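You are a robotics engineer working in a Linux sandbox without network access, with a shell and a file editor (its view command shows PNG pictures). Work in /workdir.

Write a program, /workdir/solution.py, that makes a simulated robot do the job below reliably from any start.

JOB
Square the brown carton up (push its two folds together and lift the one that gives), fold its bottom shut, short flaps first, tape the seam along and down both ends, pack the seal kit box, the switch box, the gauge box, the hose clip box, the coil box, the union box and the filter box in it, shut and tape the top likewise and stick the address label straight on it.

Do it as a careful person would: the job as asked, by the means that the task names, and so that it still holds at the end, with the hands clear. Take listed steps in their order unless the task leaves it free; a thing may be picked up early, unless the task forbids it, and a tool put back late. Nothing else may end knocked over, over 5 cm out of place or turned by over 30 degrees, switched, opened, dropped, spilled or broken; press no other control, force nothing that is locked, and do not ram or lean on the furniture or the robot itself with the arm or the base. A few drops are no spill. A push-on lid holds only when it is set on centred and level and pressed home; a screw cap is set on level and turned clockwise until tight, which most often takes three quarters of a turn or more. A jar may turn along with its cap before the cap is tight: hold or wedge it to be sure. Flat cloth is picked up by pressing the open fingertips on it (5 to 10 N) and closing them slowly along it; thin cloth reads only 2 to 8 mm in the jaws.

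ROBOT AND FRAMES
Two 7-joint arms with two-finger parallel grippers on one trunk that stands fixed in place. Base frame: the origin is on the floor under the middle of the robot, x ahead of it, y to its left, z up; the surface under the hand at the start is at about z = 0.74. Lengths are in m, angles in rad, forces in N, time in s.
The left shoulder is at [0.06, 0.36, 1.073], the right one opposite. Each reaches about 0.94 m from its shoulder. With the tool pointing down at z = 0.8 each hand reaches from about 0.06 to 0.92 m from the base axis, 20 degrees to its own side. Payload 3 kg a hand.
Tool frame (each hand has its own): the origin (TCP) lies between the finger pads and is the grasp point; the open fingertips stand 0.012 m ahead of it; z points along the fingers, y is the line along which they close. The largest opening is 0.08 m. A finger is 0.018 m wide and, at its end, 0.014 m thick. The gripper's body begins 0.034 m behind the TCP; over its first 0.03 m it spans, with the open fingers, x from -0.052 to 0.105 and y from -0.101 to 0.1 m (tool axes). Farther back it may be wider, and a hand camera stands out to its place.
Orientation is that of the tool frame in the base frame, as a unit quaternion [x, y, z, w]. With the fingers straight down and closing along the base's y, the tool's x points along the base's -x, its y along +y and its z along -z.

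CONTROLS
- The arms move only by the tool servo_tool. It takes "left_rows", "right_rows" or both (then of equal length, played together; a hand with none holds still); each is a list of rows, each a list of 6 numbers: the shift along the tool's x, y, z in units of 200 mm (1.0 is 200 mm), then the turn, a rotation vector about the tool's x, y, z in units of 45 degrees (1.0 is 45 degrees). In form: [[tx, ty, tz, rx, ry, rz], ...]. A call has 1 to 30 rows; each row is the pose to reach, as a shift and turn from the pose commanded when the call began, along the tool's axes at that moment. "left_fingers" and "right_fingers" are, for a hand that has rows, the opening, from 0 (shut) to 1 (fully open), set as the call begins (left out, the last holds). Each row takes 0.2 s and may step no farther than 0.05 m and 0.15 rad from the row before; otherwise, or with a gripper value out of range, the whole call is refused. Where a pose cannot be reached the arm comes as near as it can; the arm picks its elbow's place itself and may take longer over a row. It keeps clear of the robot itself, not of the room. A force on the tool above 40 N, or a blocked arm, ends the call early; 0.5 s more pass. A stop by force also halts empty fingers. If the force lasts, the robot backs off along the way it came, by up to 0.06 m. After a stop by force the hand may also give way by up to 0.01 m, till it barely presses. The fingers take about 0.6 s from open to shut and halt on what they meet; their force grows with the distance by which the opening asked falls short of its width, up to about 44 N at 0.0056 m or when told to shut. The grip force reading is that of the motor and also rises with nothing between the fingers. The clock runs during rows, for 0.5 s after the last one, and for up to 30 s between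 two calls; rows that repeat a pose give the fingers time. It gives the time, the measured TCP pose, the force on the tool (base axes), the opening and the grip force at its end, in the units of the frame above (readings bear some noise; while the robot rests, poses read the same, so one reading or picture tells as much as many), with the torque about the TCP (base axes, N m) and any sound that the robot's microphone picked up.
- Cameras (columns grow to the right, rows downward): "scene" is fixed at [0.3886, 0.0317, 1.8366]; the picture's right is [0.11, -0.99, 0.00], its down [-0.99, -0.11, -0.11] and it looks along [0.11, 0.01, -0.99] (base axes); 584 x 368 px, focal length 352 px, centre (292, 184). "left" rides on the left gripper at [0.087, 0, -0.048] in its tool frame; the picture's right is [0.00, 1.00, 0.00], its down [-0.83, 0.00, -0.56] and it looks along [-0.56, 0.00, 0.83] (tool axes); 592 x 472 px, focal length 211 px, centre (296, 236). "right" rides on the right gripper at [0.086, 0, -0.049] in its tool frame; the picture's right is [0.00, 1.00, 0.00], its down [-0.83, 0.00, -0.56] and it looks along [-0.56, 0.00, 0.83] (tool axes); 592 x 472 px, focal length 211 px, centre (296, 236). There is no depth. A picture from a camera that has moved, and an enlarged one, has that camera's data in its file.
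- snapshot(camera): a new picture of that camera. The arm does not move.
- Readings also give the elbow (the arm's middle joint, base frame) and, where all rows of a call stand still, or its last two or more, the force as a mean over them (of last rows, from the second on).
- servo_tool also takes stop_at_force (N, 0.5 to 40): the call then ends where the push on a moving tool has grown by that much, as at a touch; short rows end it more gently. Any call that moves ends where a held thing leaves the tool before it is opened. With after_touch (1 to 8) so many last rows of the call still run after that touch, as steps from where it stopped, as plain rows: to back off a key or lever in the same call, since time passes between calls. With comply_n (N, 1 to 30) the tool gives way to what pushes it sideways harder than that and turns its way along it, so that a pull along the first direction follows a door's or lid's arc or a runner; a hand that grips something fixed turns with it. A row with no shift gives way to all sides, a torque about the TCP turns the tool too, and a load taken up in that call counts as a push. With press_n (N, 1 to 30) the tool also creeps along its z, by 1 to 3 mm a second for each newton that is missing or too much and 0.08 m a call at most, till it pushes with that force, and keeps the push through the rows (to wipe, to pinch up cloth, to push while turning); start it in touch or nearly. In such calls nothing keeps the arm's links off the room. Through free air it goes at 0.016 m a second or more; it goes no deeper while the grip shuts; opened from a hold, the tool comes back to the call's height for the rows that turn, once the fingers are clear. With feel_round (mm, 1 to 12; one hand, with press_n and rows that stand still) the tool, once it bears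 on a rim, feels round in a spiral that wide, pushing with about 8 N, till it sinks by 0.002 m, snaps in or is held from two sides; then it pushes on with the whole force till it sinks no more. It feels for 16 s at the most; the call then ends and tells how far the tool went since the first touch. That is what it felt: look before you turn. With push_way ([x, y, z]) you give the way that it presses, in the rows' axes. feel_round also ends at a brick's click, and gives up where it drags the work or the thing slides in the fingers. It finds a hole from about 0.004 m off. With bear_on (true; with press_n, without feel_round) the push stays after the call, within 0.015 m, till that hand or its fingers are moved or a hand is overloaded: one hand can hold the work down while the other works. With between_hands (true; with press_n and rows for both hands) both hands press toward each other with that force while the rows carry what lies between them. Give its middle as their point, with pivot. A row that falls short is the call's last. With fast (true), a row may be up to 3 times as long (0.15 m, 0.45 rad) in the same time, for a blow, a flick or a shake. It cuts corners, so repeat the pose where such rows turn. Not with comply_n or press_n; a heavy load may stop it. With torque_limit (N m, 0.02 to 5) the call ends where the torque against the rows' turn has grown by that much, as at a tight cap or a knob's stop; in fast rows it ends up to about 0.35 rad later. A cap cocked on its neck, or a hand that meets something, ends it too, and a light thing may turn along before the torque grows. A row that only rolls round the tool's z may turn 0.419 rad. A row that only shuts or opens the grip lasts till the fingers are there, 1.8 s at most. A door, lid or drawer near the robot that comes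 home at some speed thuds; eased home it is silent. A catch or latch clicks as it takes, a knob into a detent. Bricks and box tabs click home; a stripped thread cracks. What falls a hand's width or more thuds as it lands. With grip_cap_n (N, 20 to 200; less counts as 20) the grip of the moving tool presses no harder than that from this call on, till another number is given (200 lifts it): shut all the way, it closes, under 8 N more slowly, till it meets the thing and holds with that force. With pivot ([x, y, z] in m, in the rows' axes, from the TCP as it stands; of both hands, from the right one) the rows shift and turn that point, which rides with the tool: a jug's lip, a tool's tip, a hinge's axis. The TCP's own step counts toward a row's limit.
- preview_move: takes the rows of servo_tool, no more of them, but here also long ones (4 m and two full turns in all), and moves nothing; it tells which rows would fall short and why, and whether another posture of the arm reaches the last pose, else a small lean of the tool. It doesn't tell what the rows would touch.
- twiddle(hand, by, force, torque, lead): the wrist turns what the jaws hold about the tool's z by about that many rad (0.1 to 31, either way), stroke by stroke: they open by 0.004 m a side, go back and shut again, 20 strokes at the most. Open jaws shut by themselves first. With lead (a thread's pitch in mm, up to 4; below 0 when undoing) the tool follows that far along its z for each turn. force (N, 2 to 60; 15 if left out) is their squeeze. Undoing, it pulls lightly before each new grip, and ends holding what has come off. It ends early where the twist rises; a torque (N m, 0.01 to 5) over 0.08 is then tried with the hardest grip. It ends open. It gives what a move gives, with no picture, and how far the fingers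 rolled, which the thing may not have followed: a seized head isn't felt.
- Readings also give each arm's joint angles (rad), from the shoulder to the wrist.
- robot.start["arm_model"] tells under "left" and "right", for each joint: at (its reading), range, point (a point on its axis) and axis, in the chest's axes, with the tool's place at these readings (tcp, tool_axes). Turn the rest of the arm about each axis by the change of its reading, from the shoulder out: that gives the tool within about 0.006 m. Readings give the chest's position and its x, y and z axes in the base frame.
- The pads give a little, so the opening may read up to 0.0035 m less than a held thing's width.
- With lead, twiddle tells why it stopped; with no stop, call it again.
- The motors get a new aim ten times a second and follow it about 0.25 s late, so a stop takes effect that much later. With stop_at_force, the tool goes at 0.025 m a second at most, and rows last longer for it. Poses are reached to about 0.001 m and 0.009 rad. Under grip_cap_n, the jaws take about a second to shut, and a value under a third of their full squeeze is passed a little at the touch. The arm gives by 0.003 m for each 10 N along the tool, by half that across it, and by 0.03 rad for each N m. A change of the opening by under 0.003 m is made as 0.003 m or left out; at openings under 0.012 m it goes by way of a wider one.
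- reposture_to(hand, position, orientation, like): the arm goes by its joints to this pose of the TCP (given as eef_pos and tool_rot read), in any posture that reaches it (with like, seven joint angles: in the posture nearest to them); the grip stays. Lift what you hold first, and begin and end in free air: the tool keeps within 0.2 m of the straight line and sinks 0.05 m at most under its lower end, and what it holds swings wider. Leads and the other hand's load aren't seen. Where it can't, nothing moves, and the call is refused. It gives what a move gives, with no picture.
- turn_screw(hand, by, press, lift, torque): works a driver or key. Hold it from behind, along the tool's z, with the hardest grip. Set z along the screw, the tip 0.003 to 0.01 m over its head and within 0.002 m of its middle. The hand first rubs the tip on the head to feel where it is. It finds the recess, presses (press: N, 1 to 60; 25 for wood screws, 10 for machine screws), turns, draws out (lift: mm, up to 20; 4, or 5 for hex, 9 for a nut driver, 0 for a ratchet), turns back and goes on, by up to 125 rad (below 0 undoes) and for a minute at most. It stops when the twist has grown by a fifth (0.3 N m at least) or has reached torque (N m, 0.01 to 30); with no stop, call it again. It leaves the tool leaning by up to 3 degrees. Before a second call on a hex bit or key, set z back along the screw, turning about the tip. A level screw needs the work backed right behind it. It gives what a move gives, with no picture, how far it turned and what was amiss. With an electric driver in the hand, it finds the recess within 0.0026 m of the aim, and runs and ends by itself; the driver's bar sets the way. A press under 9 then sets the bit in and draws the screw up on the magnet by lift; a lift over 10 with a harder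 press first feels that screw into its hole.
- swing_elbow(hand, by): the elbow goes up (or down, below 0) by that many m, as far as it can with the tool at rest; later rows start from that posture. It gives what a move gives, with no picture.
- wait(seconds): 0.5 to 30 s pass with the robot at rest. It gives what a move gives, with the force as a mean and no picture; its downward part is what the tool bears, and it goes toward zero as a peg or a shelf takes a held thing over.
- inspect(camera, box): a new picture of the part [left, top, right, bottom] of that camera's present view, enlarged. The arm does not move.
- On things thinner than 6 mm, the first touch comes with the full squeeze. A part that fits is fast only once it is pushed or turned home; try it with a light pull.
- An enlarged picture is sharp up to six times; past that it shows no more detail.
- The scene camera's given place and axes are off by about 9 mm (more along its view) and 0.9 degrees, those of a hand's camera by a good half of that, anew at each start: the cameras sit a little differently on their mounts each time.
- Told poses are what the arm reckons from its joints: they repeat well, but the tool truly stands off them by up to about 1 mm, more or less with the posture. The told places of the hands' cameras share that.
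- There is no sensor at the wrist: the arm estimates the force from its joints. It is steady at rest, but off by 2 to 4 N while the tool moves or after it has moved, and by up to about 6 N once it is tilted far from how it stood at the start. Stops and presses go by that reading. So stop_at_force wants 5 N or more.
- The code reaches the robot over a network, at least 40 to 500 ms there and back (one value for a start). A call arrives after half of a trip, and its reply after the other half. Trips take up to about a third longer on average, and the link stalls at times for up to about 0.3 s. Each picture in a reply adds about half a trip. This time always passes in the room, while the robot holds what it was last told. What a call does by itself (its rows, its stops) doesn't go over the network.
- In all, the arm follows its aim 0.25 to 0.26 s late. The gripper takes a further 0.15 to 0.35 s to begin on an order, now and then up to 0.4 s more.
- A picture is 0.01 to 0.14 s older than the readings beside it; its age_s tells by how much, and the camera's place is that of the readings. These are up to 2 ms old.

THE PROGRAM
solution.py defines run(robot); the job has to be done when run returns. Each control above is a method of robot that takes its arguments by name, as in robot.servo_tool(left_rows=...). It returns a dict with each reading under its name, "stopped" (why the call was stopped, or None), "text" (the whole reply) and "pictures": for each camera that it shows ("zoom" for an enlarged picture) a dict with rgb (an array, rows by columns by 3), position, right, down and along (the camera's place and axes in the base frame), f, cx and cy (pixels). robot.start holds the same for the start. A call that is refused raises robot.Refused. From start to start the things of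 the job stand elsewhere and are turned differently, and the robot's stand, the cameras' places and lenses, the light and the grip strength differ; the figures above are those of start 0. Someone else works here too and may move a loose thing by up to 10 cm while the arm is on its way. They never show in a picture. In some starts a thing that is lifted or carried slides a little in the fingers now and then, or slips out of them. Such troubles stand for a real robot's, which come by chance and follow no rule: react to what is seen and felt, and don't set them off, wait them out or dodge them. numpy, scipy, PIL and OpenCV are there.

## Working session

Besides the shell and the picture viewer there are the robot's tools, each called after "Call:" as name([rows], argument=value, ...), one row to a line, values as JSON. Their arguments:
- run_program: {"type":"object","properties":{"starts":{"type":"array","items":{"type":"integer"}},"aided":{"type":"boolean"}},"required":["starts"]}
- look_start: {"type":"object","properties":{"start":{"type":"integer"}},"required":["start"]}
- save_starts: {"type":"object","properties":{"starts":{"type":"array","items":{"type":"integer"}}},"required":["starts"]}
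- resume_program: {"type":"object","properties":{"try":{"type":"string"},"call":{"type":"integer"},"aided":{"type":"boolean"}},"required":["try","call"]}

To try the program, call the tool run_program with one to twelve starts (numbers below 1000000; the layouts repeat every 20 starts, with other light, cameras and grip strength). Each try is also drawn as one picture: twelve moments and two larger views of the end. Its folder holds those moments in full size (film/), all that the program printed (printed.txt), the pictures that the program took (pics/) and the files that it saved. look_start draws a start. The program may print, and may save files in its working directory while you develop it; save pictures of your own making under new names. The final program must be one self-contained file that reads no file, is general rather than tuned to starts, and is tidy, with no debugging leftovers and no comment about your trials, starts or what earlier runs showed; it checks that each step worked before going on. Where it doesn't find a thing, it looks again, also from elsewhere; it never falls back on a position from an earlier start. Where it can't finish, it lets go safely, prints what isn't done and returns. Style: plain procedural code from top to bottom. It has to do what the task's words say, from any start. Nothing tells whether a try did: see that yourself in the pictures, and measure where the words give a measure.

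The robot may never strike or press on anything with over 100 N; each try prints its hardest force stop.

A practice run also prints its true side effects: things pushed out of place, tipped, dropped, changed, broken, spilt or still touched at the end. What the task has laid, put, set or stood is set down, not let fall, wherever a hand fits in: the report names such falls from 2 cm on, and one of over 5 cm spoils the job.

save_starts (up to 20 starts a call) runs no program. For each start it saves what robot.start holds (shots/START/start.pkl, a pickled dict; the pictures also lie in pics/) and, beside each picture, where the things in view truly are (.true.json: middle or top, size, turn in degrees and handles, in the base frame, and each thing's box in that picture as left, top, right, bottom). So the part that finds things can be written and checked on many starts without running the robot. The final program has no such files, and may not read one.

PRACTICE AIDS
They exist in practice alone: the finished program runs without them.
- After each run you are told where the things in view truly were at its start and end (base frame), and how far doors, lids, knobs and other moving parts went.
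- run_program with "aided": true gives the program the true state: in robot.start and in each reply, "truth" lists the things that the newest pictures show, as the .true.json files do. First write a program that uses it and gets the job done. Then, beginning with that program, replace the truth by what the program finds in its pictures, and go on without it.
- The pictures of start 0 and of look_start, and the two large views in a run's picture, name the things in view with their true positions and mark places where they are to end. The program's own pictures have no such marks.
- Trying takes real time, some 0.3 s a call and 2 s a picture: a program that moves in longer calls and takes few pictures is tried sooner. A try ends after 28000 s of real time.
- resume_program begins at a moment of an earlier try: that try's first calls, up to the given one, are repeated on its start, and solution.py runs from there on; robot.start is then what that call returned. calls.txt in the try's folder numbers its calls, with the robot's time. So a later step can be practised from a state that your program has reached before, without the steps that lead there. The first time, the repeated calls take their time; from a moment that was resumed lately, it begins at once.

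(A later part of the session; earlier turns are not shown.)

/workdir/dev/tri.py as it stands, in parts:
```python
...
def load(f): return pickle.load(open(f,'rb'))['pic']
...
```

```bash
cd /workdir; mkdir -p src; cat > src/a_base.py <<'E'
"""Square a carton, tape its bottom, pack seven boxes, tape its top and label it.

Poses are 4 x 4 matrices in the base frame, lengths are in metres and angles in degrees.
The carton's frame lies on the floor under its middle, with x along the seam and z up.
"""
import cv2
import numpy as np
from scipy.optimize import least_squares
from scipy.spatial.transform import Rotation

HANDS = {"left": 1, "right": -1}
X, Y, Z = np.eye(3)
TABLE = 0.74
state = {}


class Failed(Exception):
    """A move or a step could not be done."""


# ---------------------------------------------------------------- geometry

def sin(degrees):
    return np.sin(np.radians(degrees))


def cos(degrees):
    return np.cos(np.radians(degrees))


def unit(vector):
    return np.asarray(vector, float) / np.linalg.norm(vector)


def wrap(degrees, period=360.0):
    return (degrees + period / 2) % period - period / 2


def shift(x, y, z):
    pose = np.eye(4)
    pose[:3, 3] = x, y, z
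    return pose


def turn(axis, degrees):
    cross = np.array([[0, -axis[2], axis[1]], [axis[2], 0, -axis[0]], [-axis[1], axis[0], 0]])
    pose = np.eye(4)
    pose[:3, :3] += sin(degrees) * cross + (1 - cos(degrees)) * cross @ cross
    return pose


def ground(x, y, yaw):
    return shift(x, y, 0) @ turn(Z, yaw)


def yaw_of(pose):
    return np.degrees(np.arctan2(pose[1, 0], pose[0, 0]))


def carry(pose, points):
    return np.asarray(points, float) @ pose[:3, :3].T + pose[:3, 3]


def raised(pose, height):
    return shift(0, 0, height) @ pose


def tool(position, along, camera):
    """A hand pose with the fingers pointing along one direction and the camera toward another."""
    z = unit(along)
    y = unit(np.cross(z, camera))
    pose = shift(*position)
    pose[:3, :3] = np.column_stack([np.cross(y, z), y, z])
    return pose


def down(x, y, z, yaw=0.0):
    """A hand pose with the fingers straight down; at yaw 0 the camera is on the robot's side."""
    return shift(x, y, z) @ turn(Z, yaw) @ tool([0, 0, 0], -Z, -X)


def twist(start, end):
    """The rotation vector from one pose to another, in the axes of the first."""
    return Rotation.from_matrix(start[:3, :3].T @ end[:3, :3]).as_rotvec()


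def apart(start, end):
    return np.linalg.norm(end[:3, 3] - start[:3, 3]), np.linalg.norm(twist(start, end))


def blend(start, end, part):
    pose = shift(*(start[:3, 3] + part * (end[:3, 3] - start[:3, 3])))
    pose[:3, :3] = start[:3, :3] @ Rotation.from_rotvec(part * twist(start, end)).as_matrix()
    return pose


def steps(first, last, count):
    return np.linspace(first, last, count + 1)[1:]


# ---------------------------------------------------------------- arms

def call(control, **arguments):
    try:
        state["reply"] = getattr(state["robot"], control)(**arguments)
    except state["robot"].Refused as refusal:
        raise Failed(f"the robot refused a move ({refusal})") from refusal
    return state["reply"]


def pose_of(hand):
    pose = shift(*state["reply"][hand + "_eef_pos"])
    pose[:3, :3] = Rotation.from_quat(state["reply"][hand + "_tool_rot"]).as_matrix()
    return pose


def opening(hand):
    return state["reply"][hand + "_gripper_width"]


def force_on(hand):
    return np.array(state["reply"][hand + "_ft_force"], float)


def move(paths, step=0.045, grip=None, touch=None):
    """Lead hands through lists of poses together, by at most `step` a row (one value or one a pose).

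    With `touch` the move ends where the push has grown by that many newtons, and tells if it did.
    """
    count = max(len(path) for path in paths.values())
    paths = {hand: [state["aim"][hand]] + list(path) + [path[-1]] * (count - len(path))
             for hand, path in paths.items()}
    rows = []
    for index, limit in enumerate(np.broadcast_to(step, count)):
        gaps = np.array([apart(path[index], path[index + 1]) for path in paths.values()])
        pieces = int(np.ceil(max(1, gaps[:, 0].max() / limit, gaps[:, 1].max() / min(0.14, 14 * limit))))
        rows += [{hand: blend(path[index], path[index + 1], part) for hand, path in paths.items()}
                 for part in steps(0, 1, pieces)]
    while rows:
        aim = state["aim"]
        size = next((index for index, row in enumerate(rows[:30])
                     if any(apart(aim[hand], row[hand])[1] > 2.8 for hand in row)), 30)
        batch, rows = rows[:size], rows[size:]
        arguments = {} if touch is None else {"stop_at_force": touch}
        for hand in paths:
            back = np.linalg.inv(aim[hand])
            arguments[hand + "_rows"] = [[*map(float, (back @ row[hand])[:3, 3] / 0.2),
                                          *map(float, twist(aim[hand], row[hand]) / (np.pi / 4))] for row in batch]
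            if grip is not None:
                arguments[hand + "_fingers"] = float(np.clip(grip / 0.08, 0, 1))
        stopped = call("servo_tool", **arguments)["stopped"]
        misses = np.array([apart(pose_of(hand), batch[-1][hand]) for hand in paths])
        astray = misses[:, 0].max() > 0.018 or misses[:, 1].max() > 0.09
        aim.update({hand: pose_of(hand) if stopped or astray else batch[-1][hand] for hand in paths})
        if stopped and touch is not None:
            return True
        if stopped or astray:
            raise Failed(stopped or "a hand fell short of its pose")
    return False


def go(hand, *poses, **options):
    return move({hand: poses or [state["aim"][hand]]}, **options)


def set_grip(hand, width):
    go(hand, *[state["aim"][hand]] * 4, grip=width)


def arm_chain(hand, joints):
    """The hand's pose at these joint angles (rad), and how it changes with each of them."""
    model, chest = state["arms"][hand], state["chest"]
    pose, points, axes = chest, [], []
    for point, axis, change in zip(model["point"], model["axis"], joints - model["at"]):
        points.append(carry(pose, point))
        axes.append(pose[:3, :3] @ axis)
        swing = turn(axis, np.degrees(change))
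        swing[:3, 3] = point - swing[:3, :3] @ point
        pose = pose @ swing
    pose = pose @ tool(model["tcp"], model["tool_axes"][2], model["tool_axes"][0])
    axes = np.array(axes)
    return pose, np.vstack([np.cross(axes, pose[:3, 3] - points).T, 0.3 * axes.T])


def solve_arm(hand, goal, joints, rounds, pull):
    """Joint angles near the given ones that reach a pose, and how much room they leave (below 0: none)."""
    low, high = state["arms"][hand]["range"].T
    for remaining in range(rounds, -1, -1):
        pose, slopes = arm_chain(hand, joints)
        error = np.r_[goal[:3, 3] - pose[:3, 3], 0.3 * pose[:3, :3] @ twist(pose, goal)]
        if not remaining:
            break
        inverse = slopes.T @ np.linalg.inv(slopes @ slopes.T + 1e-4 * np.eye(6))
        change = inverse @ error
        if remaining > 3:
            strain = 3 * ((2 * joints - low - high) / (high - low)) ** 5 + joints * np.eye(7)[2]
            change -= pull * (np.eye(7) - inverse @ slopes) @ strain
        joints = np.clip(joints + change / max(1, np.abs(change).max() / 0.3), low, high)
    room = min(np.minimum(joints - low, high - joints).min(), 5 * np.linalg.svd(slopes)[1][-1], 0.45)
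    return joints, room if np.linalg.norm(error) < 0.003 else -np.linalg.norm(error)


def plan_posture(hand, path, wrist_over=False):
    """The posture at the first pose of a path that leaves the joints most room all along it."""
    seeds = [[0.3, 0.3, 0, 2, forearm, 1.2, roll] for forearm in (0, 1.5, -1.5) for roll in (-2.5, -0.8, 1.0)]
    if wrist_over:
        seeds += [[1.2, 1.2, -1.15, 1.9, 2.5, 0.6, -3], [0, 0.7, 0.1, 1.9, -2.2, 0.5, 0.9], [1, 1.2, -1, 2, 0, -0.2, -0.5]]
    best, tried = (-9.0, -9.0, None), []
    for seed in seeds:
        first, room = solve_arm(hand, path[0], np.array(seed, float), 30, 0.02 if wrist_over else 0.15)
        if room < 0 or any(np.abs(first - other).max() < 0.3 for other in tried):
            continue
        tried.append(first)
        joints = first
        for start, end in zip(path, path[1:]):
            distance, angle = apart(start, end)
            for part in steps(0, 1, 1 + int(max(distance / 0.1, angle / 0.4))):
                joints, here = solve_arm(hand, blend(start, end, part), joints, 5, 0.1)
                room = min(room, here)
        merit = room - 0.04 * abs(first[2]) - 0.02 * abs(first[4]) - 0.01 * abs(first[6] + 0.8)
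        if merit > best[0]:
            best = merit, room, first
    return best[1:]


def travel(hand, *path, wrist_over=False):
    """Swing the arm through free air to the first pose of a path, in a posture that suits the rest."""
    joints = plan_posture(hand, path, wrist_over)[1]
    if joints is None:
        raise Failed(f"the {hand} arm cannot reach its place")
    quaternion = Rotation.from_matrix(path[0][:3, :3]).as_quat()
    stopped = call("reposture_to", hand=hand, position=path[0][:3, 3].tolist(),
                   orientation=quaternion.tolist(), like=joints.tolist())["stopped"]
    state["aim"][hand] = pose_of(hand)
    if stopped:
        raise Failed(stopped)


def rest_pose(hand):
    """Where a hand waits: high beside the work, with the carton in its camera's view."""
    x, y = state["spot"]
    return down(x - 0.09, y + 0.27 * HANDS[hand], TABLE + 0.42)


def park(*hands):
    for hand in hands or HANDS:
        distance, angle = apart(pose_of(hand), rest_pose(hand))
        if distance > 0.01 or angle > 0.05:
            travel(hand, rest_pose(hand))


def begin(robot):
    start = robot.start
    chest = tool(start["chest position"], start["chest axes"][2], start["chest axes"][0])
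    arms = {hand: {key: np.array(value, float) for key, value in model.items()}
            for hand, model in start["arm_model"].items()}
    for model in arms.values():
        model["axis"] /= np.linalg.norm(model["axis"], axis=1, keepdims=True)
    state.clear()
    state.update(robot=robot, reply=start, chest=chest, arms=arms)
    state["aim"] = {hand: pose_of(hand) for hand in HANDS}

E
python3 - <<'E'
import pickle
s=pickle.load(open('/workdir/shots/6/start.pkl','rb'))
print(s['arm_model']['left']); print(s['chest axes'], s['text'][:600])
E
```

```text
{'at': [-0.03351, -0.09582, -0.00227, 2.36021, -0.00105, 0.87598, -0.03595], 'range': [[-2.86234, 2.86234], [-1.72788, 1.72788], [-2.86234, 2.86234], [0.10472, 3.03687], [-2.86234, 2.86234], [-0.57596, 3.12414], [-3.64774, 2.07694]], 'point': [[0.06, 0.36, 0.0], [0.06, 0.36, 0.0], [0.0298, 0.359, 0.3146], [0.1119, 0.3619, 0.3224], [0.4597, 0.3743, 0.1404], [0.4597, 0.3743, 0.1404], [0.5477, 0.3775, 0.0335]], 'axis': [[0.0, 0.0, -1.0], [-0.0335, 0.9994, 0.0], [0.0956, 0.0032, -0.9954], [-0.0357, 0.9994, -0.0002], [-0.7684, -0.0273, 0.6393], [-0.0351, 0.9994, 0.0006], [-0.0011, -0.0006, 1.0]], 'slides': [False, False, False, False, False, False, False], 'tcp': [0.5478, 0.3775, -0.0665], 'tool_axes': [[-1.0, 0.0008, -0.0011], [0.0008, 1.0, 0.0006], [0.0011, 0.0006, -1.0]]}
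[[1.0, 0.0004, 0.0], [-0.0004, 1.0, 0.0], [0.0, 0.0, 1.0]] t: 0.0
left_eef_pos: [0.5476, 0.3775, 1.0068]
left_tool_rot: [0.0, 1.0, 0.0, 0.001]
left_ft_force: [0.0, 0.0, 0.0]
left_wrist_torque: [0.0, 0.0, 0.0]
left_gripper_width: 0.0801
left_grasp_force: 0.0
left_joint angles: [-0.033, -0.096, -0.002, 2.36, -0.002, 0.876, -0.037]
left_elbow: [0.1119, 0.3623, 1.395]
right_eef_pos: [0.6137, -0.216, 1.0804]
right_tool_rot: [0.0, 1.0, -0.001, 0.0]
right_ft_force: [0.0, 0.0, 0.0]
right_wrist_torque: [0.0, 0.0, 0.0]
right_gripper_width: 0.0801
right_grasp_force: 0.1
right_joint angles: [0.169, 0.066, 0.087, 1.962, -0.007, 1.114, 0.26]
right_elbow: [0.1599, -
```

```bash
cd /workdir; cat > dev/o.py <<'E'
import pickle,types,time,sys
for f in ('a_base',): exec(open('/workdir/src/%s.py'%f).read())
np.set_printoptions(precision=3,suppress=True,linewidth=170)
begin(types.SimpleNamespace(start=pickle.load(open('/workdir/shots/6/start.pkl','rb'))))
E
cat > /tmp/a.py <<'E'
exec(open('/workdir/dev/o.py').read())
print(arm_chain('left',np.array(state['reply']['left_joint angles']))[0],pose_of('left'))
for p in ((0.525,-0.13,0.8),(0.525,-0.2,0.8),(0.5,0.4,0.78),(0.75,0.1,0.78)):
  for psi in (-180,-135,-90,0,45,90,120,135):
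    t=time.time(); r,q=plan_posture('left',[down(*p,psi)]); print(p,psi,round(r,2),q,round(time.time()-t,2))
E
python3 /tmp/a.py
```

```text
[[-1.     0.003  0.001  0.548]
 [ 0.003  1.     0.001  0.377]
 [-0.001  0.001 -1.     1.007]
 [ 0.     0.     0.     1.   ]] [[-1.     0.     0.002  0.548]
 [ 0.     1.     0.     0.378]
 [-0.002  0.    -1.     1.007]
 [ 0.     0.     0.     1.   ]]
(0.525, -0.13, 0.8) -180 0.45 [ 0.73   0.758  0.091  1.683 -0.097  0.705 -2.272] 0.08
(0.525, -0.13, 0.8) -135 0.45 [ 0.8    0.755  0.013  1.684 -0.014  0.703 -1.536] 0.08
(0.525, -0.13, 0.8) -90 0.45 [ 0.836  0.755 -0.027  1.684  0.028  0.703 -0.776] 0.08
(0.525, -0.13, 0.8) 0 0.45 [ 0.958  0.764 -0.163  1.682  0.173  0.71   0.708] 0.08
(0.525, -0.13, 0.8) 45 0.45 [ 1.121  0.795 -0.348  1.673  0.37   0.739  1.378] 0.08
(0.525, -0.13, 0.8) 90 0.21 [ 0.148  0.984  0.797  1.631 -0.855  0.909 -3.434] 0.08
(0.525, -0.13, 0.8) 120 0.45 [ 0.38   0.838  0.494  1.661 -0.526  0.778 -3.072] 0.08
(0.525, -0.13, 0.8) 135 0.45 [ 0.499  0.797  0.353  1.672 -0.375  0.74  -2.894] 0.08
(0.525, -0.2, 0.8) -180 0.45 [ 0.82   0.909  0.076  1.397 -0.08   0.838 -2.222] 0.08
(0.525, -0.2, 0.8) -135 0.45 [ 0.867  0.907  0.014  1.398 -0.015  0.837 -1.471] 0.08
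(0.525, -0.2, 0.8) -90 0.45 [ 0.894  0.907 -0.021  1.398  0.022  0.837 -0.705] 0.08
(0.525, -0.2, 0.8) 0 0.45 [ 0.997  0.914 -0.154  1.396  0.163  0.843  0.793] 0.08
(0.525, -0.2, 0.8) 45 0.45 [ 1.15   0.949 -0.358  1.387  0.38   0.874  1.469] 0.08
(0.525, -0.2, 0.8) 90 0.18 [ 0.363  1.08   0.722  1.357 -0.77   0.992 -3.469] 0.08
(0.525, -0.2, 0.8) 120 0.45 [ 0.555  0.967  0.43   1.382 -0.457  0.891 -3.08 ] 0.08
(0.525, -0.2, 0.8) 135 0.45 [ 0.649  0.936  0.301  1.39  -0.319  0.863 -2.885] 0.08
(0.5, 0.4, 0.78) -180 0.37 [-0.581  0.391  0.389  2.534 -0.546  0.282 -2.833] 0.08
(0.5, 0.4, 0.78) -135 0.4 [-0.152  0.35   0.048  2.561 -0.072  0.232 -2.394] 0.08
(0.5, 0.4, 0.78) -90 0.39 [ 0.035  0.352 -0.097  2.559  0.144  0.234 -1.767] 0.08
(0.5, 0.4, 0.78) 0 0.4 [-0.093  0.349  0.002  2.561 -0.003  0.231 -0.089] 0.08
(0.5, 0.4, 0.78) 45 0.39 [ 0.134  0.358 -0.174  2.555  0.256  0.241  0.506] 0.08
(0.5, 0.4, 0.78) 90 0.37 [ 0.382  0.388 -0.374  2.536  0.527  0.278  1.095] 0.08
(0.5, 0.4, 0.78) 120 0.39 [ 0.646  0.453 -0.597  2.506  0.793  0.352  1.43 ] 0.08
(0.5, 0.4, 0.78) 135 0.42 [ 0.809  0.52  -0.741  2.485  0.951  0.424  1.587] 0.08
(0.75, 0.1, 0.78) -180 0.45 [ 0.238  0.987  0.166  1.319 -0.184  0.85  -2.69 ] 0.08
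(0.75, 0.1, 0.78) -135 0.45 [ 0.358  0.978  0.003  1.321 -0.004  0.842 -1.994] 0.08
(0.75, 0.1, 0.78) -90 0.45 [ 0.394  0.979 -0.045  1.321  0.05   0.843 -1.236] 0.07
(0.75, 0.1, 0.78) 0 0.45 [ 0.464  0.985 -0.14   1.32   0.155  0.848  0.283] 0.07
(0.75, 0.1, 0.78) 45 0.45 [ 0.496  0.989 -0.182  1.318  0.203  0.852  1.045] 0.07
(0.75, 0.1, 0.78) 90 0.41 [ 0.725  1.065 -0.512  1.297  0.567  0.923  1.662] 0.08
(0.75, 0.1, 0.78) 120 0.16 [-0.111  1.135  0.688  1.282 -0.761  0.987 -3.483] 0.07
(0.75, 0.1, 0.78) 135 0.37 [-0.025  1.077  0.545  1.294 -0.604  0.934 -3.282] 0.08
```

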